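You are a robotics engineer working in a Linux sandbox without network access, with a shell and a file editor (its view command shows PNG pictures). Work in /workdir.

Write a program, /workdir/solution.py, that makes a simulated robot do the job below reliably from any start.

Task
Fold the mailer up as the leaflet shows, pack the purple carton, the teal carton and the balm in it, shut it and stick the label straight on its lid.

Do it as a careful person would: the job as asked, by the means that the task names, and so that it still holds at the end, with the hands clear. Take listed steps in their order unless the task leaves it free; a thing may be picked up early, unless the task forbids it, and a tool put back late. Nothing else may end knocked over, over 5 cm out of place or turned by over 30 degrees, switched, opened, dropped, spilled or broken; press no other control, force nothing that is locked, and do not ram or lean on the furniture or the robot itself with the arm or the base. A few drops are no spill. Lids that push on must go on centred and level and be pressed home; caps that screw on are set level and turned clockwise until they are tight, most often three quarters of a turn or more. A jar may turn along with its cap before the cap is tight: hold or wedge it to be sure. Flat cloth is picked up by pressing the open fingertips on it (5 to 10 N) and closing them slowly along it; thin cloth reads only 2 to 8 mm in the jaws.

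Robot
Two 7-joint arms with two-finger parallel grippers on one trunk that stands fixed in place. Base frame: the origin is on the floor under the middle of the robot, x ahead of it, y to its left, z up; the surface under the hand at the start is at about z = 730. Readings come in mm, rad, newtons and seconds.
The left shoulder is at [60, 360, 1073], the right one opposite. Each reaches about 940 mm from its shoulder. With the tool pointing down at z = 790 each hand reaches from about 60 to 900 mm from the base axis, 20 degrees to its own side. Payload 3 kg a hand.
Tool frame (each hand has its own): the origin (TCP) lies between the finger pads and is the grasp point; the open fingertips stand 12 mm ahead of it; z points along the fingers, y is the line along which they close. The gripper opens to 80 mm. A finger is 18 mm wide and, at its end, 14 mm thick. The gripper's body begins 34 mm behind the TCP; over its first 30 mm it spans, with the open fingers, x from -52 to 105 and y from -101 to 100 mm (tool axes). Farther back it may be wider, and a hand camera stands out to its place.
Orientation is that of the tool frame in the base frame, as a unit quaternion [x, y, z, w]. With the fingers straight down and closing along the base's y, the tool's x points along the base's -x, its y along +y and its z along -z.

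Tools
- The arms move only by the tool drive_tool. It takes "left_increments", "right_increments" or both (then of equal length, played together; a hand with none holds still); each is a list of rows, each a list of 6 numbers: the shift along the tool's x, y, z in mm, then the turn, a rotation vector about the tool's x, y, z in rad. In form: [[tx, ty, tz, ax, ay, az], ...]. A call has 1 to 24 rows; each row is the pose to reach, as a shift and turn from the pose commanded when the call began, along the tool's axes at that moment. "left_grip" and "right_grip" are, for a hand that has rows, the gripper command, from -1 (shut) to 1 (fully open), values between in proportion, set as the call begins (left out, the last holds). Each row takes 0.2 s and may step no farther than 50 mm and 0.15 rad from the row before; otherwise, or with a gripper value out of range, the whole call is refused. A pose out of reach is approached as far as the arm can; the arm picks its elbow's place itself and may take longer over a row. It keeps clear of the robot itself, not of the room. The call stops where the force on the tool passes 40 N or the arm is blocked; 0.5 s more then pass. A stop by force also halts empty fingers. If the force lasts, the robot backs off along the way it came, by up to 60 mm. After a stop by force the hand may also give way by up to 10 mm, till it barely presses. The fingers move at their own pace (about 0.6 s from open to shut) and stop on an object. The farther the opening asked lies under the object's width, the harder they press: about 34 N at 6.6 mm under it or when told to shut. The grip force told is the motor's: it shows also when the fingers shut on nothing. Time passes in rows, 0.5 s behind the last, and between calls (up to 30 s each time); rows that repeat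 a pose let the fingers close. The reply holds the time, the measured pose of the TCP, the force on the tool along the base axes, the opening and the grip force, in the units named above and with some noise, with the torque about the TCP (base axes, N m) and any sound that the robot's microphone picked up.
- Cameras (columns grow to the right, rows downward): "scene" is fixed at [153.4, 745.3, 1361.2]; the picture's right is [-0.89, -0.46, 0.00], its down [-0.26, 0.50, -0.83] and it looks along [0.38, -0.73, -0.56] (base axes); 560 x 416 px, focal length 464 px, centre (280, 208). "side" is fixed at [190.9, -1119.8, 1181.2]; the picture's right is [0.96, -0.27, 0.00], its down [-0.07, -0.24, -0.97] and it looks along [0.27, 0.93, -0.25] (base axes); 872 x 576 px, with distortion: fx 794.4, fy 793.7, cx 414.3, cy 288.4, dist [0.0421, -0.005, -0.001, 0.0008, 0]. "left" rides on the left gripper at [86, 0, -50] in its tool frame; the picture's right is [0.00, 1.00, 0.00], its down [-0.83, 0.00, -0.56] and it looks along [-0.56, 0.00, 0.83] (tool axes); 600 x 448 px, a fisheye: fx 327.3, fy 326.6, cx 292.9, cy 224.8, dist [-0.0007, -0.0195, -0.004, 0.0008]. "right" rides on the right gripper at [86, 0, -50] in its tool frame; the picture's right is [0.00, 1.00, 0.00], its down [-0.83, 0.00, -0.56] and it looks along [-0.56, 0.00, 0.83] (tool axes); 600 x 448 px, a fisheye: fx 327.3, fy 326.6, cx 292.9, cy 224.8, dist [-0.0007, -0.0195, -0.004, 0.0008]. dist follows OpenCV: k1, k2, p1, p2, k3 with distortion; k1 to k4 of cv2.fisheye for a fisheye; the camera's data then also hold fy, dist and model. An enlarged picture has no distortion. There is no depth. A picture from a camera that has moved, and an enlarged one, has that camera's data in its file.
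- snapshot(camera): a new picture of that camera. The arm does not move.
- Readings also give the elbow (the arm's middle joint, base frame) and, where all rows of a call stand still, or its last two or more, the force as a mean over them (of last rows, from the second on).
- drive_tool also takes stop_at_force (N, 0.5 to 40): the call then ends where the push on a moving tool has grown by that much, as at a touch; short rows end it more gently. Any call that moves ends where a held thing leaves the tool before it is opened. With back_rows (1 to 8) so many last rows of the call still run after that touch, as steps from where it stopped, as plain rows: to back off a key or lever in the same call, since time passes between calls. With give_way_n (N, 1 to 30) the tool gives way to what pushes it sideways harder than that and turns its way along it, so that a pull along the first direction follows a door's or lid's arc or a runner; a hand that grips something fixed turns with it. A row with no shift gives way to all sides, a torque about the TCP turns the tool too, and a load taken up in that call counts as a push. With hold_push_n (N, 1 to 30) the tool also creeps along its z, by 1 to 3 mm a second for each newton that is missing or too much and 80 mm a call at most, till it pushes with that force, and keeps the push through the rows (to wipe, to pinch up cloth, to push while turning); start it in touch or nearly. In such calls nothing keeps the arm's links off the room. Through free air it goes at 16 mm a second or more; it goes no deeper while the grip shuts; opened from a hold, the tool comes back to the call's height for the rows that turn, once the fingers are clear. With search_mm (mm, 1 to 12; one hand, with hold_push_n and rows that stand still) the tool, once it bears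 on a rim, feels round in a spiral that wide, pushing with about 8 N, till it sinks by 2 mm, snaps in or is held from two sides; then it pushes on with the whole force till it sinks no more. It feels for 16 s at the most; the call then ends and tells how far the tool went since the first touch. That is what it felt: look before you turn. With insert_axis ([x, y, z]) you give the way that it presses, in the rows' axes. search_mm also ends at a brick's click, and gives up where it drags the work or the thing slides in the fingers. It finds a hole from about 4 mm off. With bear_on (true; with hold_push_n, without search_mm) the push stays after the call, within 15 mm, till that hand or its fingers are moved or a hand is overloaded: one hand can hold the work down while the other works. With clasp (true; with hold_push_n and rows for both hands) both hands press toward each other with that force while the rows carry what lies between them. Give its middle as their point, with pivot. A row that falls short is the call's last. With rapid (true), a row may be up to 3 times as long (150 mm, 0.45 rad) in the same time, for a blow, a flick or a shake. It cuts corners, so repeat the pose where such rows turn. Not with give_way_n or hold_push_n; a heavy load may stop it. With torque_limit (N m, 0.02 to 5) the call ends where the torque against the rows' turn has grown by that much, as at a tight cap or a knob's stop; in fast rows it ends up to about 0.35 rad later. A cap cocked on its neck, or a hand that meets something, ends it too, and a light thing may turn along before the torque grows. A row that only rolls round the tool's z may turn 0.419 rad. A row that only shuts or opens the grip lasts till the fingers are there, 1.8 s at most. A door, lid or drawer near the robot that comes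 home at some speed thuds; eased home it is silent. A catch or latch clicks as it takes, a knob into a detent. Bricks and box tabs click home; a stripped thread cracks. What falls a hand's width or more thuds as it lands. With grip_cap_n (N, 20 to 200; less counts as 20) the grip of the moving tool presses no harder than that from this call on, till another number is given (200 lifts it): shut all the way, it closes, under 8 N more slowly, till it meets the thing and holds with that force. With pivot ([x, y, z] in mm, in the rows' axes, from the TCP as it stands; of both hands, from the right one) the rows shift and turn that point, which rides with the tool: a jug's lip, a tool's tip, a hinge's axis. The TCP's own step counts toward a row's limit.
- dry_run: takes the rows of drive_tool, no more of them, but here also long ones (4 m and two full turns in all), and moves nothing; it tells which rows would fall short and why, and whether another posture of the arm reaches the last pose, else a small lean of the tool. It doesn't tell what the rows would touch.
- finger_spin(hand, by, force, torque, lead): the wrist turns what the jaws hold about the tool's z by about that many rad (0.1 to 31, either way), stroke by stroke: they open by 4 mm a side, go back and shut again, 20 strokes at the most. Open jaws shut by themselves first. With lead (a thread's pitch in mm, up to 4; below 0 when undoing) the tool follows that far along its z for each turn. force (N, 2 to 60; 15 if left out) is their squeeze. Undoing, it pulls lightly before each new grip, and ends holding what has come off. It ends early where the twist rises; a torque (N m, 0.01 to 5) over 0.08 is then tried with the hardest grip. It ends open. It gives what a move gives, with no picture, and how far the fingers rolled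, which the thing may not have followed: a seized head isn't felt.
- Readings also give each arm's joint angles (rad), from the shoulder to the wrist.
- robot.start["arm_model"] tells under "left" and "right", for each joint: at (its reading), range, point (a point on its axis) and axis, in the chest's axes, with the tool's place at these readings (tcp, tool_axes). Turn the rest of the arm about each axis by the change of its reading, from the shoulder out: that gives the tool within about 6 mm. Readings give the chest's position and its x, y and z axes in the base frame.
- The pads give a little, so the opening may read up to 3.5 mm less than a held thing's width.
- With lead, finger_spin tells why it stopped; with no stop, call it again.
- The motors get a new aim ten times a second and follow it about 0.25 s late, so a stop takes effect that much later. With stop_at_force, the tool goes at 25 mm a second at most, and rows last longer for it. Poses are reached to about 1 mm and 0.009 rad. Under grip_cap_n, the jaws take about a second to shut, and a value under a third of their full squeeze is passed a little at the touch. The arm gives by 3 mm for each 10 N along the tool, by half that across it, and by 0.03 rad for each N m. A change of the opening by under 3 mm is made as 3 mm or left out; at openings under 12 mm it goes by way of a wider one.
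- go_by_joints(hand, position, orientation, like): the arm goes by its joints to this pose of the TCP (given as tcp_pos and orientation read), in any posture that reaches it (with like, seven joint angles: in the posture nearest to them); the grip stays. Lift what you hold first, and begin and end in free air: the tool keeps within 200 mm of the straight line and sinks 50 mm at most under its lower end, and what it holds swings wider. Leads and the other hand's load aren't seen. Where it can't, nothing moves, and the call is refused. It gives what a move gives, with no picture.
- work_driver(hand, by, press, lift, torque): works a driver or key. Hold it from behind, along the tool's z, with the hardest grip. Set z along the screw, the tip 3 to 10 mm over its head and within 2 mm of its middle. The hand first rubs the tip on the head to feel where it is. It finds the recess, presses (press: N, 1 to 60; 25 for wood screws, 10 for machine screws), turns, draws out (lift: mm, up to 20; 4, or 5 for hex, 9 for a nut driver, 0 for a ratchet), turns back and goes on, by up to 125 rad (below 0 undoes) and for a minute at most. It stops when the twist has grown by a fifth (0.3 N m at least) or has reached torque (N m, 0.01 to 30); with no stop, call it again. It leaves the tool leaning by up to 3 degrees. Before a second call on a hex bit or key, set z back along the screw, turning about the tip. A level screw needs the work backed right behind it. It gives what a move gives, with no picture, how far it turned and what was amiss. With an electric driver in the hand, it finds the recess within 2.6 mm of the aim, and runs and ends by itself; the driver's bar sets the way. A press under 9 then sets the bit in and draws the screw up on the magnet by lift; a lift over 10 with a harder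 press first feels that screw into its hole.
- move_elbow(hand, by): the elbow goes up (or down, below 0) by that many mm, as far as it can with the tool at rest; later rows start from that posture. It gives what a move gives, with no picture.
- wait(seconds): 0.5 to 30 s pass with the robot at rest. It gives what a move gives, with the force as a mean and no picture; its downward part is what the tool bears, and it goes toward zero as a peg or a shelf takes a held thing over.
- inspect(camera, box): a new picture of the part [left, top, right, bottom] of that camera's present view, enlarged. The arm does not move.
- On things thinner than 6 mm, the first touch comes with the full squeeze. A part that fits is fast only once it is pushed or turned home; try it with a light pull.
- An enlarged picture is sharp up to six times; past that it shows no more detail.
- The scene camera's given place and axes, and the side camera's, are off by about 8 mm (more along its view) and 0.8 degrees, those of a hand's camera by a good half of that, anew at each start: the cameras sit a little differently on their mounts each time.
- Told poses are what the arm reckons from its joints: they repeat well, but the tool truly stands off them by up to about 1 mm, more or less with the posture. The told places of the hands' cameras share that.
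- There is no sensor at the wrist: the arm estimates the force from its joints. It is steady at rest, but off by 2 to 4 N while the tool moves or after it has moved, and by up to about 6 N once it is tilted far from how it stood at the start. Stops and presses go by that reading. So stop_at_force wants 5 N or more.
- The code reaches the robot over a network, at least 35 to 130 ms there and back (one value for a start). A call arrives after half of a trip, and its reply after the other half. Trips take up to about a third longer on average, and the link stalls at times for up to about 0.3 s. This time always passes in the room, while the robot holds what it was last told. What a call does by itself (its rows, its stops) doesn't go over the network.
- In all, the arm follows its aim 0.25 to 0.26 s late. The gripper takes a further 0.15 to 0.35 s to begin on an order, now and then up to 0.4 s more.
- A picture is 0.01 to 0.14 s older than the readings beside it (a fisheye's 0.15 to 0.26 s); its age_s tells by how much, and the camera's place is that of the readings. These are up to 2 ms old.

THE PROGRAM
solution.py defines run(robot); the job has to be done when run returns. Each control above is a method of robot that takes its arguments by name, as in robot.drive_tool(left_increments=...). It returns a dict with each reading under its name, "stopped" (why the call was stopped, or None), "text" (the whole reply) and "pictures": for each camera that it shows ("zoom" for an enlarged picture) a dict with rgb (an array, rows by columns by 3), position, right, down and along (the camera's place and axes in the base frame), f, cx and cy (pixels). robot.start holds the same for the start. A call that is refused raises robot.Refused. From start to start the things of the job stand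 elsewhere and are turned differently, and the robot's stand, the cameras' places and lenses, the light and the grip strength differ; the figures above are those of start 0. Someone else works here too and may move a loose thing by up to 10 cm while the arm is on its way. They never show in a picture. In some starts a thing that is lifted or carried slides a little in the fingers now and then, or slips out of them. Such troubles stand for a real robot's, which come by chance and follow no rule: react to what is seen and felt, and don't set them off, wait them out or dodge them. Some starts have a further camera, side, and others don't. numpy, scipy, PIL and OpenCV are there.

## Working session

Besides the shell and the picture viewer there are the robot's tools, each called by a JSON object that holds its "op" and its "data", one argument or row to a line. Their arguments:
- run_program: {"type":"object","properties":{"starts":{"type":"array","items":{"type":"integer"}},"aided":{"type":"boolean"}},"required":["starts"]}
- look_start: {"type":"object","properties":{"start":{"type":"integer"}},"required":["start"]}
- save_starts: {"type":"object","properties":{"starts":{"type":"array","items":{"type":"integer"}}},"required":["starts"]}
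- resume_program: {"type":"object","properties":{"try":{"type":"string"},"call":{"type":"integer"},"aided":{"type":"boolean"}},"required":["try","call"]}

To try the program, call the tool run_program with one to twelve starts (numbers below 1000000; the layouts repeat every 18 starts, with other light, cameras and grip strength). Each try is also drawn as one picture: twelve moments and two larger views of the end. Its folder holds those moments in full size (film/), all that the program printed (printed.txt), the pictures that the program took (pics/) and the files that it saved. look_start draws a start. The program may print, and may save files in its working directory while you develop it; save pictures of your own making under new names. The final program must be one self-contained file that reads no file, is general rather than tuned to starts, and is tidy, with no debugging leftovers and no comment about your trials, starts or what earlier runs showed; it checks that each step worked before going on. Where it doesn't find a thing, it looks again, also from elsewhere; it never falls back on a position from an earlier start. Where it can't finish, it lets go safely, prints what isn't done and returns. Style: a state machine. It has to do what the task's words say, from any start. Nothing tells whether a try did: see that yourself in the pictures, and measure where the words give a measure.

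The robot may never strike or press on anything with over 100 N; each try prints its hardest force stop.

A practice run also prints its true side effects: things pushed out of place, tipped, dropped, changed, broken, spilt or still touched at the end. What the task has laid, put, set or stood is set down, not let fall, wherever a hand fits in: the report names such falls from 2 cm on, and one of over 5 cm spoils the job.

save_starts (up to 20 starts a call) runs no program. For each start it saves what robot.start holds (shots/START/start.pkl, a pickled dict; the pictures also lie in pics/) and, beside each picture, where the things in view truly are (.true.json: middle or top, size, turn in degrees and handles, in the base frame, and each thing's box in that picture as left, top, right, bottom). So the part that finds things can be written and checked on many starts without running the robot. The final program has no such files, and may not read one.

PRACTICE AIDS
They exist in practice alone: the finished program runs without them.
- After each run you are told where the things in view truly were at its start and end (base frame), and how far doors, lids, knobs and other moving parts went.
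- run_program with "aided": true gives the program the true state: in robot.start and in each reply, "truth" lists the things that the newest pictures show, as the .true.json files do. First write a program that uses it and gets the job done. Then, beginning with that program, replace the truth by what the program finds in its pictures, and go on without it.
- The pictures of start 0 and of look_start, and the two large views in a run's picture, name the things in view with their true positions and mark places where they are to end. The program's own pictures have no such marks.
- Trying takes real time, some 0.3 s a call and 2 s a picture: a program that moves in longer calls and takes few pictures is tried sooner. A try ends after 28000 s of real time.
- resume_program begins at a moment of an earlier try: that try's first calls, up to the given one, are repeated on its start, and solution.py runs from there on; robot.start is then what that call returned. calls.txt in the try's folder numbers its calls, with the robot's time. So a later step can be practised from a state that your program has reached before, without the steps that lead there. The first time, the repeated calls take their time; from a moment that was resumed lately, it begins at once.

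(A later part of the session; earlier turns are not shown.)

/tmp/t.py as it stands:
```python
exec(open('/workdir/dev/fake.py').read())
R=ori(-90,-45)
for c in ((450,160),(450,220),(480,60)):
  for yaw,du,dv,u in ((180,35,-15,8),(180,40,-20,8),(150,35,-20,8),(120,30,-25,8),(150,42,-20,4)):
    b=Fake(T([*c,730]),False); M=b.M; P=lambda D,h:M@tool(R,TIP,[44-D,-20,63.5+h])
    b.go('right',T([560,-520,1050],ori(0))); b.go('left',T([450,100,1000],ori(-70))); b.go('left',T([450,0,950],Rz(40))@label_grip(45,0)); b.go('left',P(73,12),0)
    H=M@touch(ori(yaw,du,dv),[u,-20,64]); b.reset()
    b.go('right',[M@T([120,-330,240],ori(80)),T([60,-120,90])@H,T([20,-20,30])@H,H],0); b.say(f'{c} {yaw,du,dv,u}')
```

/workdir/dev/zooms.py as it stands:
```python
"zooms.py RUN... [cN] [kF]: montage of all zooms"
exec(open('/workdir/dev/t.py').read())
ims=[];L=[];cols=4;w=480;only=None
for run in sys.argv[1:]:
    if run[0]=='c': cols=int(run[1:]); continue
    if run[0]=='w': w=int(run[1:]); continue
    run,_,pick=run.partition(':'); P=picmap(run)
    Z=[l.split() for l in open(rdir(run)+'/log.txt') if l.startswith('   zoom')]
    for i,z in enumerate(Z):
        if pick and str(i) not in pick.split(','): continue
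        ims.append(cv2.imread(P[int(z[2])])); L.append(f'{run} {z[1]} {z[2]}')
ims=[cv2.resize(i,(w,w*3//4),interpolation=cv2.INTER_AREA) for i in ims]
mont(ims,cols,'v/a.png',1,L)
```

```bash
cd /workdir; sed -n 335,500p src/g_job.py
```

```text
        arms.both(lambda s: up(push(s, 0, length + 6), 8))
        arms.both(lambda s: push(s, 0, length + 6), step=4)
        self.expect({("wing", s): 96 for s in HAND}, *(sweep_of(("wing", s), 0, 120, 12) for s in HAND))
        arms.both(lambda s: [push(s, a, length - bite) for a, bite in ((5, 1), (15, 2), (30, 2), (45, 1), (60, 0), (75, 0))]
                  + [push(s, a, 42, 0) for a in (90, 100, 110, 120, 130, 140, 150, 158, 162, 165, 167, 169)], step=8)
        arms.wait(2)
        arms.both(lambda s: [push(s, a, 42, 0) for a in (160, 140, 120, 100, 80)] + [up(push(s, 80, 42, 0), 40)], step=16)
        self.observe()
        self.require(least() > 80, "a wing does not stand")
        return ("fold_back",)

    def fold_back(self):
        """Breaks the creases of the back wall first, takes a new grip and then overbends them."""
        if self.angle("back") < 6:
            self.carry_lid(25, (8, 16, 24, 32, 40, 50, 60, 70), 2, (45, 20))
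        if self.angle("back") < 58:
            self.carry_lid(-27, (16, 24, 32, 40, 50, 65, 80, 100, 115, 128, 140, 150), 7, (130, 110, 90))
        self.require(self.angle("back") >= 58, "the back wall does not stand")
        return ("make_room", "sides", "fold_ears", RIGHT)

    def carry_lid(self, hold_at, forth, seconds, back):
        """One hand holds the base down; the other carries the level lid over it by a wing, and back."""
        arms, box = self.arms, self.mailer.pose
        start, slope = self.angle("back"), self.angle("back") + self.angle("lid")
        hold = box @ put(downward(0, -6), [9, 0, 12], [hold_at, -42, CARD])

        def wing(wall, lid_slope=0.0):
            return box @ lid_frame(wall, lid_slope) @ put(downward(0, 24), TIP, [LID_HINGE + 52, WING_HINGE, 19])

        self.hover({LEFT: up(wing(start, slope), 80), RIGHT: up(hold, 100)}, {LEFT: 40, RIGHT: 80})
        arms.move({LEFT: wing(start, slope), RIGHT: up(hold, 10)}, step=15)
        self.pinch(LEFT)
        arms.press(RIGHT, hold, 9)
        self.expect({"back": 0.8 * back[-1], "lid": -back[-1], ("wing", LEFT): 90}, back_shapes())
        arms.go(LEFT, [wing(a) for a in forth if a > start], step=5)
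        arms.wait(seconds)
        arms.go(LEFT, [wing(a) for a in back], step=10)
        arms.let_go(LEFT)
        arms.go(RIGHT, up(hold, 110))
        self.observe()

    def fold_ears(self, s):
        """One hand holds the far side flap down while the other twists both ears of a side in."""
        def standing_out():
            return [end for end in (FRONT, BACK) if self.angle("ear", s, end) < 72]

        if standing_out():
            arms = self.arms
            hold = self.mailer.pose @ put(downward(90 * s, 0, s * 15), [-9, 0, 12], [0, -s * 195, CARD])
            self.hover({-s: up(hold, 90)}, 80)
            arms.go(-s, up(hold, 12))
            arms.press(-s, hold, 8)
            for end in standing_out():
                self.twist_ear(s, end)
            arms.go(-s, up(hold, 110))
            self.observe()
            self.require(not standing_out(), "an ear still stands out")
        return ("fold_ears", LEFT) if s == RIGHT else ("crease_side", RIGHT)

    def twist_ear(self, s, end):
        arms, box, wall, now = self.arms, self.mailer.pose, self.angle(WALL[end]), self.angle("ear", s, end)
        yaw, lean, least = {(LEFT, BACK): (-90, 12, -15), (RIGHT, BACK): (90, 12, -15),
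                            (LEFT, FRONT): (90, 0, 14), (RIGHT, FRONT): (90, 0, -4)}[s, end]
        start = max(now, least)

        def ear(turn, wall_angle=87.0):
            swing = about((0, 0, s * end), (end * HALF_DEPTH, s * EAR_HINGE, 0), turn)
            return box @ wall_frame(end, wall_angle) @ swing @ put(
                downward(yaw, 0, s * lean), TIP, [end * HALF_DEPTH, s * (EAR_HINGE + 34), 40])

        arms.go(s, arms.over(s, up(ear(start, wall + 3), 75), TABLE + 150), 60)
        arms.go(s, ear(start, wall + 3), step=15)
        self.pinch(s)
        self.expect({("ear", s, end): 81}, sweep_of(("ear", s, end), -9, 90, 15))
        arms.go(s, [ear(a) for a in np.linspace(start, 140, 9)], turn=0.13)
        arms.wait(5)
        arms.go(s, [ear(a) for a in np.linspace(140, 84, 4)])
        arms.let_go(s, 24)

    def crease_side(self, s):
        """Rolls the box over a side's crease by its front wall, so that the side flap stays lifted."""
        if self.angle("outer", s) < 22:
            arms, box = self.arms, self.mailer.pose
            pinch = front_pinch(LEFT, -s * 45, self.angle("front") + 1, z=17)

            def rolled(a):
                return box @ up(about((-s, 0, 0), (0, s * HALF_WIDTH, CARD / 2), a) @ pinch, -2 * min(1, a / 20))

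            self.stand_by(RIGHT)
            if s == LEFT:
                arms.swing(LEFT, self.lookout(LEFT), roll=-1.05)
            self.hover({LEFT: up(rolled(0), 90)}, 40)
            arms.go(LEFT, up(rolled(0), 12), step=20)
            arms.go(LEFT, rolled(0), step=6)
            self.pinch(LEFT)
            self.expect({("outer", s): 39}, sweep_of(("outer", s), 0, 60))
            arms.go(LEFT, [rolled(a) for a in range(8, 81, 8)], step=14)
            arms.wait(6)
            arms.go(LEFT, [rolled(a) for a in range(72, -1, -8)], step=22)
            arms.let_go(LEFT, rise=65)
            self.observe()
            self.require(self.angle("outer", s) >= 22, "a side flap stays flat")
        return ("crease_side", LEFT) if s == RIGHT else ("make_room", "sides", "roll_side", RIGHT)

    def roll_side(self, s):
        """Stands a side wall up, rolls its inner half over the ears and presses its tabs home."""
        if self.angle("outer", s) < 22:
            return ("crease_side", s)
        if not self.locked(s):
            arms, box, helper = self.arms, self.mailer.pose, -s
            back, slope = self.angle("back"), self.angle("back") + self.angle("lid")

            def finger(outer, fold, distance, gap, lean, with_back):
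                v, z = side_point(outer, fold, distance)
                return box @ put(downward(0, 0, s * lean), [0, -s * (gap / 2 + FINGER * with_back), 12], [0, s * v, z])

            def wing(a):
                return box @ lid_frame(a, slope + a - back) @ put(downward(0, 22), TIP, [LID_HINGE + 54, helper * WING_HINGE, 22])

            hold = box @ front_pinch(helper, helper * 66, 89, 8, 38)
            start = finger(min(30, self.angle("outer", s) - 6), 0, 64, 0, 0, 1)
            self.hover({helper: up(hold, 70), s: up(start, 80)}, {helper: 44, s: 0}, grip_cap_n=200)
            arms.move({helper: hold, s: start}, step=15)
            self.pinch(helper)
            arms.go(helper, up(hold, -2))
            self.expect(side_shapes(s)[-1] | {"back": 88, "front": 88, ("ear", s, FRONT): 90, ("ear", s, BACK): 90}, side_shapes(s))
            arms.go(s, [finger(*p, 1) for p in ((39, 0, 50, 0, 0), (55, 2, 50, 0, 4), (70, 6, 51, 0, 8), (85, 12, 52, 0, 12))], step=8)
            arms.go(s, [finger(87, fold, 52, 64, 15, 1) for fold in (30, 45, 60)], 64, step=6)
            if back < 83:
                arms.let_go(helper, rise=75)
                arms.go(helper, up(wing(back), 70), 40)
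                arms.go(helper, wing(back), step=15)
                self.pinch(helper)
                arms.go(helper, wing(91), step=8)
            arms.go(s, [finger(outer, fold, 39, 64, 15, 0) for outer, fold in ((87, 78), (87, 92), (88, 105))], step=5)
            for fold, distance, gap, lean in ((120, 40, 50, 12), (135, 41, 41, 9), (150, 41, 33, 6), (165, 40, 23, 2)):
                arms.go(s, [finger(89, fold, distance, gap, lean, 0)] * 2, gap, step=6)
                if fold == 135 and back >= 83:
                    self.step_aside(helper)
            self.seat(s, held=back < 83)
            self.observe()
            self.require(self.locked(s), "a side wall is not locked")
        return ("roll_side", LEFT) if s == RIGHT else ("make_room", "shutting", "pick", 0)

    def locked(self, s):
        return self.angle("outer", s) > 82 and self.angle("top", s) + self.angle("inner", s) > 160

    def step_aside(self, s, width=30):
        self.arms.grip(s, width)
        clear, axes = drawn_back(self.arms.aim[s], 42), self.mailer.pose[:3, :3]
        self.arms.go(s, [frame(axes @ shift) @ clear for shift in ((0, 0, 0), (0, s * 60, 15), (0, s * 170, 110))])

    def seat(self, s, held):
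        """Squeezes a rolled wall flat and pushes it down till its tabs click into their slots."""
        arms, box = self.arms, self.mailer.pose

        def wall(z, rock=0):
            return box @ put(downward(0, rock), TIP, [0, s * 94.7, z])

        arms.go(s, [wall(z) for z in (24, 24, 25, 26)], 0)
        for _ in range(5):
            if arms.width(s) < 10.5:
                break
            arms.go(s, [wall(26, rock) for rock in (4, -4, 0)], turn=0.05)
        arms.go(s, [wall(24)] * 2, grip_cap_n=20)
        for _ in range(3):
```

```bash
cd /workdir; cat exp/c.py; cat dev/tail.py; cat dev/build.py; cat src/f_poses.py; cat dev/x.sh
```

```text
def zoom(s,cam,point,size):
    "enlarged picture about a point"
    p=s.robot.snapshot(camera=cam)['pictures'][cam]
    if cam in('left','right'):
        side=LEFT if cam=='left' else RIGHT
        px=View(p,side,{},s.mounts,s.gains).project(np.array(point,float))
    else:
        d=np.array(point)-p['position']; px=np.array([d@p['right'],d@p['down']])/(d@p['along'])*p['f']+[p['cx'],p['cy']]
    r=size/np.linalg.norm(np.array(point)-p['position'])*p['f']; H,W=p['rgb'].shape[:2]
    box=[int(max(0,px[0]-r)),int(max(0,px[1]-r*.75)),int(min(W,px[0]+r)),int(min(H,px[1]+r*.75))]
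    try: s.robot.inspect(camera=cam,box=box); print('   zoom',cam,s.robot.n)
    except s.robot.Refused as e: print('   nozoom',cam,box,e)
def layout(s):
    y=s.mailer.place[2]; return 4 if y>90 else 11 if y>-12 else 13

def tw(s,tag):
    s.robot.snapshot(camera='scene'); tr=s.robot.tr; I=inv(s.M0); t=tr['mailer']
    print('  ',tag,s.robot.n,'mailer',moved(I,t['centre']),t['yaw']+90,t['tilt'],'towel',tr.get('pink towel',{}).get('centre'),*[(I[:3,:3]@s.arms.force(h)).astype(int) for h in HAND],'w',s.arms.width(LEFT),s.arms.last['left_wrist_torque'],'%.0f'%(time.time()-_T0))
def exp(s):
    A=s.arms; s.mailer=Mailer(448.2,125.2,0.4,{'front':85}); M=s.M0=s.mailer.pose
    def hand(out,z=14,yaw=-105,side=0): return M@put(downward(yaw),TIP,[*((24,248)+out*heading(74)+side*heading(-16)),z])
    A.aim[LEFT]=hand(54,14); hold=A.aim[RIGHT]=M@front_pinch(RIGHT,-60,86,z=18); c=moved(M,[30,235,10])
    def show(tag): print(tag,A.force(LEFT),A.force(RIGHT),A.width(LEFT),A.width(RIGHT),A.last['left_wrist_torque'][2])
    A.wait(2); show('wait')
    out=48
    for tag,path in(('side',[dict(side=x) for x in(25,-25,25,-25,0)]),('updown',[dict(z=z) for z in(50,10,50,14)])):
        A.go(LEFT,[hand(out,**p) for p in path],step=12,retries=0); show(tag)
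    for yaw in(-75,-45,-15,15,45,75):
        A.go(LEFT,hand(out,14,yaw),retries=0); show(f'twist {yaw} {out}')
        out+=int((24-np.linalg.norm(A.force(LEFT)))/0.85); out=min(out,70)
    zoom(s,'left',c,70); tw(s,'twisted')
    for k in range(3):
        try: A.go(LEFT,hand(out+60,14,75),step=20,retries=0); show('tug went through'); break
        except Trouble as e: show('tug'); A.move({LEFT:hand(out-20,14,75),RIGHT:hold},step=10); zoom(s,'left',c,70); tw(s,'tugged')
    zoom(s,'left',c,70); tw(s,'end')
Dev.exp=exp


# ================= practice harness
import pickle,time,inspect,traceback
np.set_printoptions(suppress=True,linewidth=220,formatter={'float_kind':lambda x:'%.1f'%x})
_T0=time.time()
def print(*a): open('log.txt','a').write(' '.join(str(x) for x in a)+'\n')
def detail(*a): open('moves.txt','a').write(' '.join(str(x) for x in a)+'\n')
TN={'front':'front wall','back':'back wall','lid':'lid','tuck':'tuck flap'}; SH={'front':'F','back':'B','lid':'L','tuck':'T'}
for _s in HAND:
    for _e in WALL: TN['ear',_s,_e]=f'{HAND[_s]} {WALL[_e]} ear'; SH['ear',_s,_e]=HAND[_s][0]+WALL[_e][0]+'e'
    for _k,_n in(('wing','lid wing'),('outer','outer wall'),('top','wall top'),('inner','inner wall')): TN[_k,_s]=f'{HAND[_s]} {_n}'; SH[_k,_s]=HAND[_s][0]+_k[0]
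KNOWN=['t','chest position','chest axes']+[h+x for h in HAND.values() for x in ('_tcp_pos','_orientation','_ft_force','_wrist_torque','_gripper_width','_gripper_force','_joint angles','_elbow'," joints allow a turn about the tool's z of")]
class Spy:
    def __init__(s,r,n): s.r=r; s.start=r.start; s.Refused=r.Refused; s.n=n; s.tr={}; s.when={}; s.t=r.start['t']; s.job=None; s.pics=[]
    def __getattr__(s,k):
        def f(**a):
            r=getattr(s.r,k)(**a); s.n+=1; s.t=r.get('t',s.t)
            if k in('snapshot','inspect'):
                for t in r.get('truth',[]): s.tr[t['name']]=t; s.when[t['name']]=s.n
            elif k=='dry_run': detail(s.n,'%.0f'%s.t,'dry',r['text'][:120])
            elif s.job:
                fr=[x for x in inspect.stack(0) if x.lineno>JOB0 and x.lineno<JOB1 and x.function not in('hover','<lambda>','pinch','step','run')]
                I=inv(s.job.mailer.pose) if s.job.mailer else np.eye(4); o=''
                for h in HAND:
                    if HAND[h]+'_increments' in a or a.get('hand')==HAND[h]:
                        P=frame(r[HAND[h]+'_tcp_pos'],Rotation.from_quat(r[HAND[h]+'_orientation']).as_matrix())
                        o+=f" {HAND[h][0].upper()}{np.round(moved(I@P,TIP)).astype(int)} F{np.round(I[:3,:3]@r[HAND[h]+'_ft_force']).astype(int)} w{r[HAND[h]+'_gripper_width']:.1f}"; q=r[HAND[h]+'_joint angles']
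                        if max(abs(q[0]),abs(q[2]))>1.9 or k=='go_by_joints': o+=f' q{[round(x,2) for x in q]}'
                txt=[l[:160] for l in r['text'].split('\n') if l.split(':')[0] not in KNOWN and 'stops so far' not in l and 'ruth' not in l and 'mean force' not in l and l.strip()]
                detail(s.n,'%.0f'%s.t,fr[0].function if fr else '',fr[0].lineno-JOB0 if fr else 0,re.sub(r'\s+',' ',o).replace('[ ','['),*txt)
                if txt and k!='wait' and(r['stopped'] or 'heard' in r['text'] or 'reach' in r['text'] or 'leant' in r['text']): print('   !',s.n,fr[0].function if fr else '',fr[0].lineno-JOB0 if fr else 0,*txt)
            return r
        return f
class Dev(Job):
    KEEP=('mounts','unsure')
    def save(s,state):
        d=dict(state=state,n=s.robot.n,mounts=s.mounts,unsure=s.unsure,aim=s.arms.aim,arms=(s.arms.aimed_width,s.arms.carrying),goods=[{k:v for k,v in g.__dict__.items() if k!='likeness'} for g in s.goods],mailer=s.mailer and (s.mailer.place,s.mailer.angles),room=s.room and {k:v for k,v in s.room.__dict__.items() if k!='plan'},last={k:v for k,v in s.arms.last.items() if k not in('pictures','truth')},
               extra={k:v for k,v in s.__dict__.items() if k not in('robot','arms','mounts','unsure','mailer','room','goods','views','in_hand')})
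        pickle.dump(d,open(f'state_{s.robot.n}.pkl','wb'))
    def load(s,d):
        s.mounts=d['mounts']; s.unsure=d['unsure']; s.arms.aim=d['aim']; s.arms.last=d['last']; s.__dict__.update(d.get('extra',{}))
        if 'arms' in d:
            s.arms.aimed_width,s.arms.carrying=d['arms']
            for g,x in zip(s.goods,d['goods']): g.__dict__.update(x)
        if d['mailer']: s.mailer=Mailer(*d['mailer'][0],d['mailer'][1])
        if d['room']: s.room=Room(0,0); s.room.__dict__.update(d['room'])
    def shot(s):
        for c in('scene','side'):
            try: s.robot.snapshot(camera=c)
            except s.robot.Refused: pass
    def step(s,state):
        if STOP and state[:len(STOP)]==STOP: return None
        s.save(state); print(f'[{s.robot.n} {s.robot.t:.0f}s/{time.time()-_T0:.0f}]',*state)
        try: return Job.step(s,state)
        except Trouble: s.shot(); print('   shot',s.robot.n); raise
    def pictures(s,sides=(LEFT,RIGHT)):
        V=Job.pictures(s,sides); n=s.robot.n
        pickle.dump(dict(sides=sides,hands={k:(s.arms.pose(k),s.arms.width(k)) for k in HAND},mounts=s.mounts,unsure=s.unsure,mailer=s.mailer and (s.mailer.place,s.mailer.angles),truth={k:v for k,v in s.robot.tr.items() if s.robot.when[k]>n-len(sides)}),open(f'look_{n}.pkl','wb'))
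        return V
    def report(s,tag,fit):
        tr=s.robot.tr; m=fit.mailer; o=f'   {tag} {s.robot.n} {m.place} s{fit.share:.2f} d{fit.doubt:.1f}'
        if 'mailer' in tr:
            t=tr['mailer']; e=m.place-[*t['centre'][:2],t['yaw']+90]; e[2]=wrap(e[2]); o+=f' err{e}'+(f" TILT{t['tilt']}" if t.get('tilt') else '')
        for k,a in m.angles.items():
            n='mailer '+TN[k]; t=tr[n]['now'] if n in tr and s.robot.when[n]>s.robot.n-2 else None
            if (abs(a)>3 or abs(t or 0)>3) and (k in s.fresh or t is not None and abs(a-t)>7): o+=f' {SH[k]}={a:.0f}'+(f'/{t:.0f}' if t is not None else '')
        print(re.sub(r'(?<=\S) +',' ',o).replace('[ ','['))
    def locate(s,views):
        s.fresh={k for c in s.unsure for k in c[0]}; fit=Job.locate(s,views); s.report('see',fit); return fit
    def survey(s):
        r=Job.survey(s); tr=s.robot.tr
        print('   edge %.1f'%s.room.edge,'label',s.room.label,'blank',s.mailer.place,tr.get('mailer',{}).get('centre'),tr.get('mailer',{}).get('yaw',0)+90,s.mounts[1],s.mounts[-1]); return r
    def packed(s,g):
        r=Job.packed(s,g); t=s.robot.tr.get(g.name)
        print('   packed',g.name,r,t and (moved(inv(s.mailer.pose),t['centre']),t['yaw'],t['tilt'])); return r
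    def grasp(s,g):
        t=s.robot.tr.get(g.name)
        if t: detail('   grasp',g.name,g.top,g.place-[*t['centre'][:2],t['yaw']],t['centre'])
        return Job.grasp(s,g)
    def stuck_label(s):
        p=Job.stuck_label(s); print('   stuck',moved(inv(s.mailer.pose),[*p[:2],0])[:2],'%.1f'%wrap(p[2]-s.mailer.place[2])); return p
    def tt(s,tag,*names,cam='scene'):
        s.robot.snapshot(camera=cam); tr=s.robot.tr; t=tr['mailer']
        print('  ',tag,s.robot.n,moved(inv(s.mailer.pose),t['centre']),'yaw',t['yaw']+90,'tilt',t['tilt'],*[f"{SH[k]}={tr.get('mailer '+TN[k],{}).get('now')}" for k in names],*[(s.mailer.pose[:3,:3].T@s.arms.force(h)).astype(int) for h in HAND],s.arms.last['left_gripper_force'])
def run(robot):
    d=pickle.load(open(RESUME,'rb')) if RESUME else None
    spy=Spy(robot,d['n'] if d else 0); job=Dev(spy); spy.job=job
    try:
        if d: job.load(d)
        job.run(STATE or (d['state'] if d else ('survey',)))
    except Exception: print(traceback.format_exc())
    job.save(None); job.shot(); t=spy.tr.get('label')
    if t and job.mailer and t['centre'][2]<802: print('   label',moved(inv(job.mailer.pose),t['centre']),'turn',wrap(t['yaw']+90-job.mailer.place[2]),t.get('tilt'),t.get('foot_top_z'))
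    tw=[[v['centre'] for v in t if 'towel' in v['name']] for t in(robot.start.get('truth',[]),spy.tr.values())]; print('   towel',*tw)
    print(f'END [{spy.n} {spy.t:.0f}s/{time.time()-_T0:.0f}]')
def _lc(s):
    Job.look_for_cloth(s); g=s.room.snag(s.mailer); s.robot.snapshot(camera='scene'); print('   cloth',s.robot.n,g.sum(),s.robot.tr.get('pink towel',{}).get('centre'))
Dev.look_for_cloth=_lc

_fr=fit_rectangle
def fit_rectangle(*a,**k):
    r=_fr(*a,**k); detail('   rect',r[0],'%.2f'%r[1]); return r
_si=Good.share_in
def _share(s,*a): r=_si(s,*a); detail('   share',s.name,'%.2f'%r); return r
Good.share_in=_share
"build.py final | [stop=state] [resume=TRY:N] [state=...] [extra=file]"
import sys,glob
a=dict(x.split('=',1) for x in sys.argv[1:] if '=' in x); F=sorted(glob.glob('/workdir/src/*.py')); parts=[open(f).read() for f in F]; src=''.join(parts)
if 'final' not in sys.argv:
    j0=sum(p.count('\n') for p in parts[:-1]); tup=lambda k:eval('('+a[k]+',)') if k in a else None
    res='/workdir/runs/%s/state_%s.pkl'%tuple(a['resume'].split(':')) if 'resume' in a else None
    src+=f"\nJOB0,JOB1={j0},{src.count(chr(10))}\nSTOP={tup('stop')!r}\nSTATE={tup('state')!r}\nRESUME={res!r}\n"+open('/workdir/dev/tail.py').read()
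    if 'extra' in a: src+=open(a['extra']).read()
open('/workdir/solution.py','w').write(src); compile(src,'s','exec')

# ---------------------------------------------------------------- poses in the mailer's frame

LID_AXIS = np.array([63.0, 64.0])  # (u, z) of the lid's crease once the box stands
LID_TOP = 64.0
GRASP_DEPTH = 11.0  # how far the fingertips reach down the sides of the goods
LABEL_BERTH = (0.0, -19.0)
BESIDE_LID = put(downward(105), TIP, [120, -210, 215])


def wall_frame(end, angle):
    """Carries what is planned on an upright front or back wall to that wall at an angle."""
    return about((0, end, 0), (end * HALF_DEPTH, 0, CARD / 2), 90 - angle)


def front_pinch(s, v, angle, lean=0.0, z=36.0):
    return wall_frame(FRONT, angle) @ put(downward(-90 * s, 0, s * lean), TIP, [-HALF_DEPTH, v, z])


def lid_frame(back, slope):
    """Carries the flat lid to where it is with the back wall at an angle and itself at a slope."""
    return about((0, -1, 0), (HALF_DEPTH, 0, CARD / 2), back) @ about((0, -1, 0), (LID_HINGE, 0, CARD / 2), slope - back)


def side_point(outer, fold, distance):
    """(|v|, z) on the outside of the inner side wall, with the double crease folded by `fold`."""
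    return ((HALF_WIDTH, CARD / 2) + 62.6 * heading(outer) + 7 * heading(outer + fold / 2)
            + distance * heading(outer + fold) + CARD / 2 * heading(outer + fold - 90))


def lid_way(opening):
    """(u, z) direction of the lid, opened by this angle."""
    return np.array([-cos(opening), sin(opening)])


def on_lid(opening, back_from_tuck):
    """(u, z) on the outside of the lid."""
    return LID_AXIS + (120 - back_from_tuck) * lid_way(opening) + CARD / 2 * lid_way(opening + 90)


def on_tuck(opening, fold, distance, outside=CARD / 2):
    """(u, z) on the tuck flap."""
    return LID_AXIS + 120 * lid_way(opening) + distance * lid_way(opening - fold) + outside * lid_way(opening - fold + 90)


def lid_finger(point, v, offset, lean=0.0):
    """The left hand, closing along u, with the tip of a finger `offset` from its middle at (u, z)."""
    return put(downward(-90, lean), [0, offset, 12], [point[0], v, point[1]])


def label_pinch(place, slant):
    """Fingers that lean back from a label's end. They turn and shift to the left by `slant` degrees and mm."""
    return put(downward(-90, -45) @ spin((0, 1, 0), -slant), TIP, np.add(place, (0, slant, 0)))


def lowest_corner(turn):
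    """The point of the shut fingertips that touches a level surface first."""
    corners = np.array([(x, y, 12) for x in (-9, 9) for y in (-FINGER, FINGER)])
    heights = corners @ turn[2]
    return corners[heights < heights.min() + 0.1].mean(0)


def sweep_of(crease, low, high, step=10):
    return [{crease: float(angle)} for angle in np.arange(low, high + 1, step)]


def back_shapes():
    """What the back wall and the lid may look like: the lid is level or droops."""
    return [{"back": a, "lid": -droop - a} for a in range(0, 91, 9) for droop in (0, 10, 18) if 4 * droop <= a]


def side_shapes(s):
    """What a side wall may look like: flat, leaning, half rolled or locked."""
    shapes = [(outer, 0, 0) for outer in range(0, 81, 10)]
    shapes += [(outer, fold / 2, fold / 2) for outer in (50, 65, 80) for fold in (30, 60, 90, 120)] + [(90, 85, 95)]
    return [dict(zip((("outer", s), ("top", s), ("inner", s)), shape)) for shape in shapes]

for d in /workdir/runs/$1*; do echo == $d; grep -v '^   zoom\|^   edge\|^\[' $d/log.txt | sed 's/the force on the tool passed its limit at/F/; s/ (the readings.*//; s/, approached as far as the arm can//; s/; the commanded pose.*//; s/\.0\b//g' | cut -c1-${2:-200}; done
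```

{"op": "resume_program", "data": {
  "try": "102_start11",
  "call": 102,
  "aided": true
}}

```text
start 11: the program ran to its end; ended at 171 s after 32 calls; force stops 3, the hardest at 50 N; side effects: mani towel was pushed out of place; swap box front is still touched; swap box right front ear is still touched; mani towel is still touched; picture: runs/104_start11/film.png
truly, at the start (base frame, mm): mailer middle [455.0, 212.0, 732.0], turned -98.0 degrees; purple carton middle [692.0, -166.0, 749.0], turned -89.0 degrees; mailer inside top [459.0, 212.0, 733.0], turned -98.0 degrees; teal carton middle [635.0, -164.0, 749.0], turned -91.0 degrees; balm middle [579.0, -163.0, 747.0], turned -94.0 degrees; label middle [354.0, -224.0, 805.0], turned -71.0 degrees; label feeder middle [389.0, -211.0, 767.0], turned -71.0 degrees; swatch stick middle [524.0, -368.0, 748.0], turned 89.0 degrees; swatch stick middle [558.0, -368.0, 748.0], turned 90.0 degrees; swatch stick middle [592.0, -368.0, 748.0], turned 91.0 degrees; goods board middle [635.0, -164.0, 733.0], turned -91.0 degrees; swatch stick middle [629.0, -368.0, 748.0], turned 89.0 degrees; stick rest middle [610.0, -370.0, 737.0], turned -90.0 degrees; swatch stick middle [663.0, -368.0, 748.0], turned 90.0 degrees; mailer back wall middle [547.0, 200.0, 732.0], turned to -0.2 degrees (shut 90.0, open 0.0); swatch stick middle [697.0, -368.0, 748.0], turned 91.0 degrees
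truly, at the end (base frame, mm): mailer middle [453.0, 142.0, 732.0], turned -93.0 degrees; purple carton middle [692.0, -166.0, 749.0], turned -89.0 degrees; mailer inside top [457.0, 142.0, 733.0], turned -93.0 degrees; label middle [354.0, -224.0, 805.0], turned -71.0 degrees; mailer right front ear middle [380.0, 24.0, 761.0], turned to -4.5 degrees (shut 90.0, open 0.0); pink towel middle [501.0, 423.0, 745.0], its own corners [[503.0, 587.0, 733.0], [412.0, 382.0, 732.0], [457.0, 325.0, 742.0], [659.0, 378.0, 733.0]], 37% lying open; mailer left inner wall middle [465.0, 341.0, 736.0], turned to -0.6 degrees (shut 90.0, open 0.0); mailer right outer wall middle [445.0, 12.0, 732.0], turned to 0.6 degrees (shut 90.0, open 0.0); mailer front wall middle [390.0, 146.0, 763.0], turned to 85.8 degrees (shut 90.0, open 0.0); mailer left wall top middle [463.0, 307.0, 735.0], turned to -0.3 degrees (shut 90.0, open 0.0); mailer right wall top middle [443.0, -22.0, 732.0], turned to 0.7 degrees (shut 90.0, open 0.0); mailer left outer wall middle [461.0, 272.0, 733.0], turned to 2.7 degrees (shut 90.0, open 0.0); mailer right inner wall middle [441.0, -57.0, 733.0], turned to 0.4 degrees (shut 90.0, open 0.0); mailer left front ear middle [392.0, 268.0, 761.0], turned to -11.0 degrees (shut 90.0, open 0.0); mailer left back ear middle [552.0, 259.0, 732.0], turned to 0.0 degrees (shut 90.0, open 0.0); mailer right back ear middle [537.0, 14.0, 732.0], turned to 1.3 degrees (shut 90.0, open 0.0)
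truly, parts that move: mailer back wall turns from 90 (shut) to 0 (open) degrees: -0.2 at the start, -0.2 to 0.7 on the way, 0.7 at the end; mailer front wall turns from 90 (shut) to 0 (open) degrees: 83.8 at the start, 81.7 to 85.8 on the way, 85.8 at the end; mailer right front ear turns from 90 (shut) to 0 (open) degrees: -11.3 at the start, -11.3 to -4.1 on the way, -4.5 at the end; mailer left inner wall turns from 90 (shut) to 0 (open) degrees: 1.2 at the start, -1.6 to 1.6 on the way, -0.6 at the end; mailer right outer wall turns from 90 (shut) to 0 (open) degrees: 2.6 at the start, 0.6 to 4.6 on the way, 0.6 at the end; mailer left wall top turns from 90 (shut) to 0 (open) degrees: 0.9 at the start, -1.8 to 0.9 on the way, -0.3 at the end; mailer right wall top turns from 90 (shut) to 0 (open) degrees: 0.6 at the start, 0.6 to 0.7 on the way, 0.7 at the end; mailer left outer wall turns from 90 (shut) to 0 (open) degrees: -5.2 at the start, -7 to 3.5 on the way, 2.7 at the end
```

```bash
cd /workdir; sh dev/x.sh 104; OFF=102 python dev/zooms.py 104_start11 c3 w600
```

```text
== /workdir/runs/104_start11
wait [-11.2 -31.6 6] [8.2 29.3 -1.1] 9.4 2.9 0.03
side [-9.9 -22.6 4] [7.3 23.1 -0.3] 9.4 2.9 0
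updown [-8.5 -21 5.2] [6.1 21.2 0.4] 9.4 2.9 -0.08
twist -75 48 [-9.6 -21.1 4.7] [7.2 20.6 0.1] 10.4 2.9 -0.5
twist -45 48 [-5.9 -10.3 5.2] [5.3 10.3 2.5] 8.6 3.2 -0.32
twist -15 60 [-10.6 -19.6 6.9] [7.2 19.9 1.6] 13.3 3.2 -0.73
twist 15 60 [-13.9 -25.5 8.1] [9.7 23.6 -1.7] 14.8 3.6 -1.07
twist 45 53 [-15 -25.9 7.5] [11.4 27.3 -1.6] 13 4 -1.34
twist 75 45 [-15.3 -32.3 10.7] [13.5 29.5 -2.3] 11.5 4 -1.38
   twisted 12 mailer [8.9 9.7 10] -4 5 towel [503, 427, 746] [-15 -32  10] [13 29 -2] w 11.5 [-0.4, -0.31, -1.38] 246
   ! 13  0 stopped in row 2 (left hand): F 44 N
tug [-3.2 -3.4 9] [2.7 1.4 0.4] 10.4 3.6 -0.23
   tugged 17 mailer [6.9 9.8 6] -5 2 towel [498, 419, 746] [ 0  7 11] [-1  0  8] w 10.4 [-0.22, -0.3, 0.11] 281
   ! 18  0 stopped in row 4 (left hand): F 47 N
tug [-3.8 -4.2 9.8] [2.9 7.4 0.1] 7.6 4 -0.02
   tugged 22 mailer [6.9 16.8 2] -5 0 towel [501, 422, 745] [ 2 15 11] [-1 -6  9] w 7.6 [-0.36, -0.24, -0.16] 333
   ! 23  0 stopped in row 4 (left hand): F 50 N
tug [-5.3 -7.4 6.5] [4.7 8 0.7] 7.9 3.6 -0.17
   tugged 27 mailer [4.9 16.8 2] -3 0 towel [501, 423, 745] [ 2 14  8] [ -4 -10  10] w 7.6 [0.03, -0.35, 0.1] 384
   end 30 mailer [4.9 16.8 2] -3 0 towel [501, 423, 745] [ 2 14  8] [ -4 -10  10] w 7.6 [0.03, -0.35, 0.1] 391
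   towel [[494, 446, 748]] [[501, 423, 745]]
END [32 170s/395]
```

View /workdir/v/a.png

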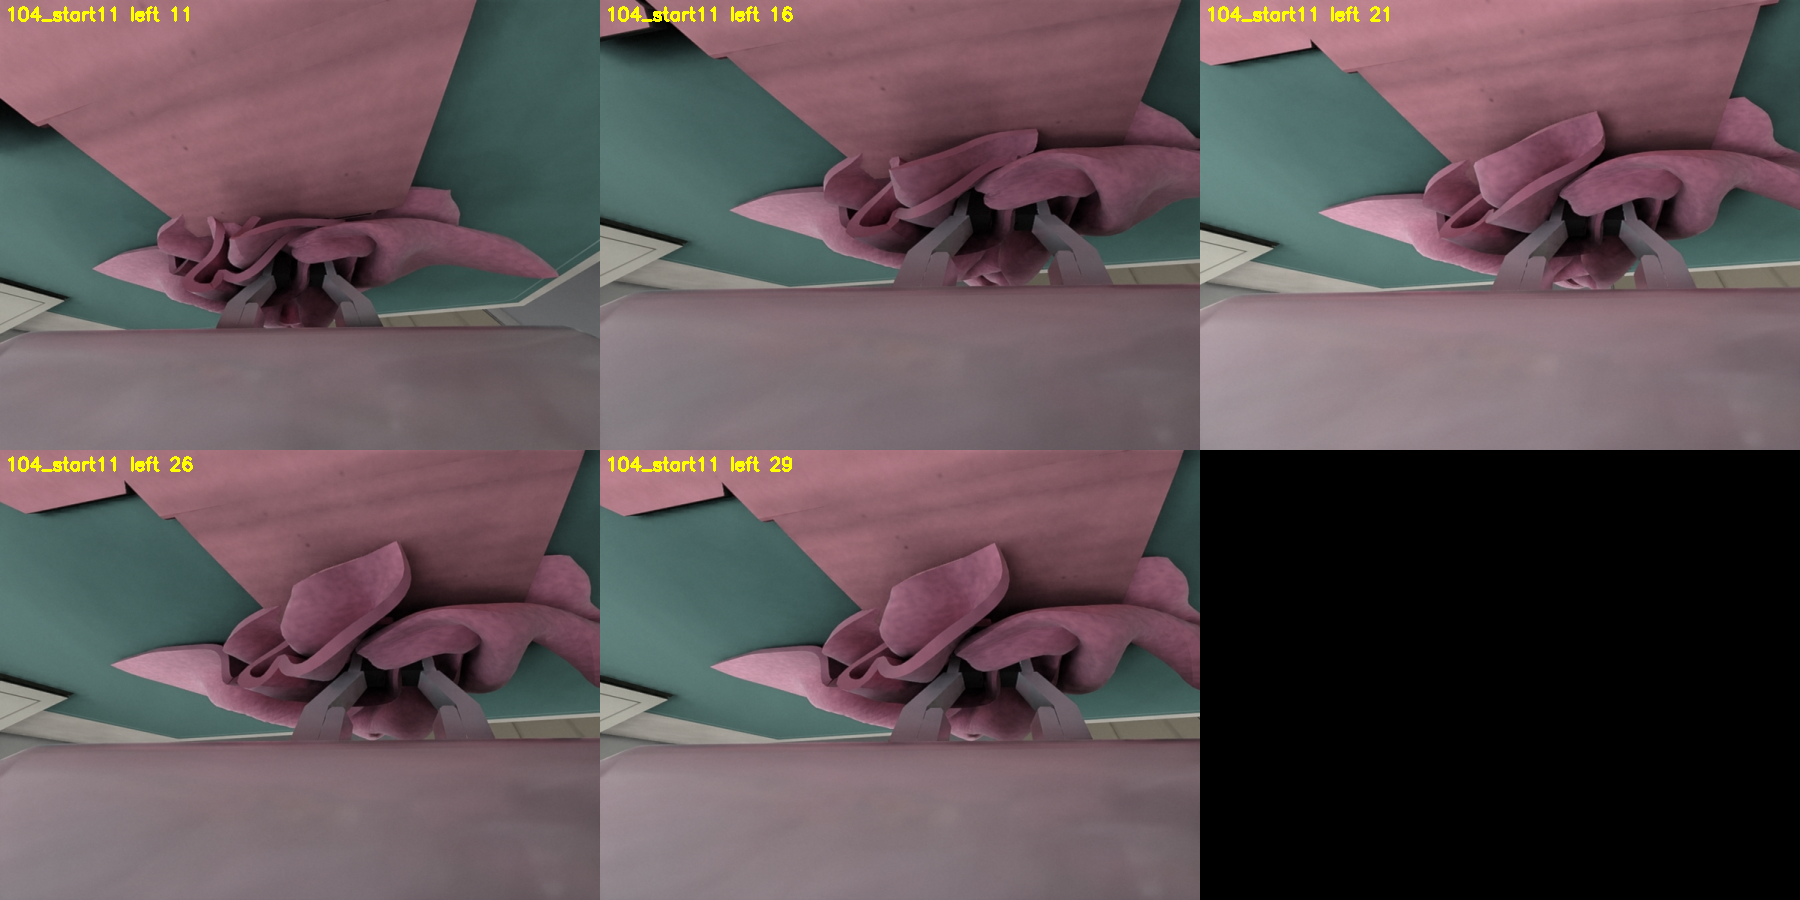

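```bash
cd /workdir; head -3 runs/104_start11/calls.txt | cut -c1-200; tail -4 runs/104_start11/calls.txt | cut -c1-200; ls runs/104_start11/*.pkl; grep -n "^RESUME\|^STATE" solution.py; du -sh runs; df -h /workdir | tail -1
```

```text
1 1.8 s drive_tool
2 2.9 s wait
3 3.1 s snapshot
131 170.8 s inspect
132 170.9 s snapshot
133 171.0 s snapshot
134 171.1 s snapshot
runs/104_start11/state_0.pkl
runs/104_start11/state_30.pkl
1773:STATE=('exp',)
1774:RESUME=None
2.0G	runs
/dev/vda        252G  5.9G   76G   8% /
```

```bash
cd /workdir; cat dev/t.py; ls keep; ls -d runs/08* runs/09* runs/10*| tr '\n' ' '; sed -n 1,110p src/c_vision.py
```

```text
import glob,pickle,sys,time
sys.path.insert(0,'/workdir/dev')
for _f in sorted(glob.glob('/workdir/src/*.py')): exec(compile(open(_f).read(),_f,'exec'))
from mont import mont
np.set_printoptions(suppress=True,linewidth=200,precision=1)
def survey(s,which=range(8)):
    D=pickle.load(open(f'/workdir/data/s{s}.pkl','rb')); mounts={1:np.zeros(6),-1:np.zeros(6)}
    V=[]; gains={}
    for i in which:
        d=D[i]; side=1 if d['hand']=='left' else -1; o=D[i^1]
        V.append(View(d['pic'],side,{side:(d['pose'],80),-side:(o['pose'],80)},mounts,gains))
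    tr={}
    for d in D: tr.update(d['truth'])
    return V,tr
def draw(view,mailer=None,k=1):
    im=np.clip(view.rgb[:,:,::-1],0,255).astype(np.uint8).copy()
    im[view.clear<.5]//=2
    im[(view.clear<.5),0]+=40
    im=cv2.resize(im,None,fx=k,fy=k,interpolation=cv2.INTER_CUBIC)
    if mailer:
        names,points,normals,offset,found=rim_matches(view,mailer,2)
        for p,f in zip(view.project(points),found):
            cv2.circle(im,tuple(int(x) for x in (p+.5)*k),1,(0,255,0) if f else (255,0,0),-1)
    return im
import json,os
from PIL import Image
def rdir(run): return f'/workdir/keep/{run}' if os.path.isdir(f'/workdir/keep/{run}') else f'/workdir/runs/{run}'
def picfiles(run):
    return sorted(glob.glob(f'{rdir(run)}/pics/*.png'),key=lambda f:int(os.path.basename(f).split('_')[0]))
def looks(run): return sorted(int(f.split('_')[-1][:-4]) for f in glob.glob(f'{rdir(run)}/look_*.pkl'))
def picmap(run):
    calls=[int(l.split()[0]) for l in open(f'{rdir(run)}/calls.txt') if 'snapshot' in l or 'inspect' in l]
    F=[f for f in picfiles(run) if not os.path.basename(f).startswith('000')]
    off=int(os.environ.get('OFF',0)); return dict(zip([c-off for c in calls[::-1]],F[::-1]))
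GAINS={}
def loadlook(run,n,mounts=None):
    if run not in GAINS: GAINS[run]={}; loadlook(run,looks(run)[0])
    d=pickle.load(open(f'{rdir(run)}/look_{n}.pkl','rb')); V=[]; P=picmap(run)
    for i,s in enumerate(d['sides']):
        f=P[n-len(d['sides'])+1+i]; j=json.load(open(f[:-3]+'json')); j['rgb']=np.array(Image.open(f).convert('RGB'))
        V.append(View(j,s,d['hands'],mounts or d['mounts'],GAINS[run])); V[-1].file=f
    return V,d
def mailer_of(d): return Mailer(*d['mailer'][0],d['mailer'][1])

def startviews(s):
    D=pickle.load(open(f'/workdir/shots/{s}/start.pkl','rb')); mounts={1:np.zeros(6),-1:np.zeros(6)}; gains={}
    hands={k:(frame(D[h+'_tcp_pos'],Rotation.from_quat(D[h+'_orientation']).as_matrix()),80) for k,h in HAND.items()}; tr={}
    for f in glob.glob(f'/workdir/shots/{s}/pics/*.true.json'):
        j=json.load(open(f)); tr.update({t['name']:t for t in (j if isinstance(j,list) else j['things'])})
    return [View(D['pictures'][h],k,hands,mounts,gains) for k,h in HAND.items()],tr,gains

def topdown(view,pose,u0,u1,v0,v1,k=2,z=3,outline=True):
    "picture of the plane z in a frame: right = -v, up = +u"
    U,Vv=np.meshgrid(np.arange(u1,u0,-1/k),np.arange(v1,v0,-1/k),indexing='ij')
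    px=view.project(moved(pose,np.dstack([U,Vv,np.full(U.shape,z)])))
    im=np.clip(read(view.rgb,px)*(0.4+0.6*read(view.clear,px))[...,None],0,255).astype(np.uint8)[:,:,::-1].copy()
    if outline:
        for p in PANELS.values():
            cv2.polylines(im,[np.array([((v1-v)*k,(u1-u)*k) for u,v in p.outline]).astype(np.int32)],True,(255,255,0),1)
    return im
080_start10
080_start11
080_start4
080_start9
089_start12
089_start13
089_start15
089_start2
089_start4
089_start5
089_start7
089_start8
097_start10
097_start16
097_start5
097_start8
runs/080_start10 runs/080_start11 runs/080_start4 runs/080_start9 runs/081_start10 runs/082_start10 runs/083_start11 runs/083_start4 runs/084_start4 runs/085_start11 runs/085_start4 runs/086_start11 runs/086_start4 runs/087_start11 runs/087_start4 runs/088_start11 runs/089_start12 runs/089_start13 runs/089_start15 runs/089_start2 runs/089_start4 runs/089_start5 runs/089_start7 runs/089_start8 runs/093_start0 runs/094_start0 runs/095_start0 runs/096_start0 runs/097_start10 runs/097_start16 runs/097_start2 runs/097_start3 runs/097_start5 runs/097_start6 runs/097_start8 runs/097_start9 runs/098_start11 runs/098_start13 runs/098_start4 runs/099_start11 runs/099_start13 runs/100_start11 runs/101_start11 runs/101_start13 runs/101_start4 runs/102_start11 runs/103_start11 runs/104_start11 
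# ------------------------------------------------------------------------------------- seeing

BOARD, MAT = 0.165, -0.135  # their chroma, (R - G) / (R + G), in white light
PINK, GREEN = 0.065, -0.05  # the limits that tell them from the rest
TRAY = 6.0  # thickness of the tray that the goods stand on
LABEL, LABEL_HEIGHT = (90.0, 60.0), 75.0
FEEDER = rectangle(-50, 100, -62, 62)  # in the label's frame, whose x runs from the free end inward


def hand_boxes(width):
    """Boxes (x0, x1, y0, y1, z0, z1) in the tool frame that make up a hand."""
    boxes = [(-21, 21, -98, 98, -46, -34), (-31, 31, -102, 102, -100, -46)]
    for s in (1, -1):
        for half, thick, z0, z1 in ((9, FINGER, -5.5, 12), (10.5, 18, -14, -5.5), (10.5, 25, -34, -14)):
            boxes.append((-half, half, *sorted((s * width / 2, s * (width / 2 + thick))), z0, z1))
    return boxes


def box_edges(box, n=6):
    corners = np.array([(x, y, z) for x in box[:2] for y in box[2:4] for z in box[4:]], float)
    return np.vstack([np.linspace(corners[i], corners[i | bit], n)
                      for i in range(8) for bit in (1, 2, 4) if not i & bit])


def read(image, pixels, outside=0):
    """Bilinear samples of an image at an array of (column, row) pairs."""
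    flat = pixels.reshape(-1, 2).astype(np.float32)
    rows = max(1, -(-len(flat) // 4096))
    grid = np.resize(flat, (rows, -(-len(flat) // rows) or 1, 2))
    values = cv2.remap(image, grid, None, cv2.INTER_LINEAR, borderValue=outside)
    return values.reshape(-1, *image.shape[2:])[:len(flat)].reshape(pixels.shape[:-1] + image.shape[2:])


def chroma_of(rgb):
    return (rgb[..., 0] - rgb[..., 1]) / (rgb[..., 0] + rgb[..., 1] + 20)


def red_gain(rgb):
    """The factor on red that takes the colour cast out of a picture of the blank on the mat."""
    chroma, casts = chroma_of(rgb[::3, ::3]), np.arange(-0.12, 0.12, 0.004)
    board, mat = (np.exp(-((chroma.reshape(-1, 1) - casts - usual) / 0.02) ** 2).sum(0) for usual in (BOARD, MAT))
    return math.exp(-2.2 * casts[(board * mat).argmax()])


class View:
    """One picture of a hand's fisheye camera.

    `mounts` holds each camera's offset on its hand and `gains` its white balance, which its first picture sets.
    """

    def __init__(self, picture, side, hands, mounts, gains):
        self.side, self.mounts = side, mounts
        self.told = frame(picture["position"], np.column_stack([picture[k] for k in ("right", "down", "along")]))
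        self.scale = np.array([picture["f"], picture.get("fy", picture["f"])])
        self.centre, self.lens = np.array([picture["cx"], picture["cy"]]), np.array(picture["dist"], float)
        self.rgb = cv2.GaussianBlur(np.asarray(picture["rgb"], np.float32), (0, 0), 0.6)
        if side not in gains:
            gains[side] = red_gain(self.rgb)
        self.rgb[..., 0] *= np.interp(self.rgb[..., 0], [240, 254], [gains[side], max(gains[side], 1.04)])
        self.redness, self.chroma = self.rgb[..., 0] - self.rgb[..., 1], chroma_of(self.rgb)
        self.clear = self.unhidden(hands)
        mat = self.rgb[(self.chroma < GREEN) & (self.clear > 0)]
        self.tone = np.log((self.rgb + 5) / (np.median(mat if len(mat) > 500 else self.rgb[self.clear > 0], 0) + 5))

    @property
    def camera(self):
        offset = self.mounts[self.side]
        return self.told @ frame(offset[:3], cv2.Rodrigues(np.radians(offset[3:]))[0])

    def project(self, points):
        local = moved(inv(self.camera), points)
        radius = np.hypot(local[..., 0], local[..., 1]) + 1e-9
        angle = np.minimum(np.arctan2(radius, local[..., 2]), 1.45)
        bent = angle * np.polyval([*self.lens[::-1], 1], angle ** 2)
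        return local[..., :2] * (bent / radius)[..., None] * self.scale + self.centre

    def unhidden(self, hands):
        """1 where the picture shows the room, 0 on the hands and outside the lens's circle."""
        rows, columns = np.indices(self.chroma.shape)
        clear = (np.hypot(columns - self.centre[0], rows - self.centre[1]) < self.scale[0] * 0.98).astype(np.uint8)
        for side, (pose, width) in hands.items():
            boxes = hand_boxes(width) + [(-52, 105, -22, 22, -85, -42), (-50, 50, -50, 50, -290, -100)] * (side != self.side)
            for box in boxes:
                points = moved(pose, box_edges(box))
                points = points[moved(inv(self.camera), points)[:, 2] > 15]
                if len(points) > 2:
                    cv2.fillConvexPoly(clear, cv2.convexHull(self.project(points).astype(np.int32)), 0)
        return cv2.erode(clear, np.ones((13, 13), np.uint8), borderValue=0).astype(np.float32)

    def sees(self, pixels):
        return read(self.clear, pixels) > 0.99

    def silhouette(self, mailer):
        mask = np.zeros(self.chroma.shape, np.uint8)
        for name, pose in mailer.frames().items():
            corners = np.array(PANELS[name].outline, float)
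            ring = np.linspace(corners, np.roll(corners, -1, 0), 8, endpoint=False, axis=1).reshape(-1, 2)
            for z in (0, CARD):
                cv2.fillPoly(mask, [np.round(self.project(moved(pose, at_height(ring, z))) * 8).astype(np.int32)], 1, shift=3)
        return mask.astype(np.float32)

    def gradient(self, points, normals):
        """How many pixels each point's image moves along its normal for a mm along x, y and z."""
        here = self.project(points)
        return np.stack([((self.project(points + 0.1 * axis) - here) * normals).sum(1) / 0.1 for axis in np.eye(3)], 1)

    def image_normals(self, points, outward, tangents):
        pixels = self.project(points)
        along = self.project(points + tangents) - pixels
```

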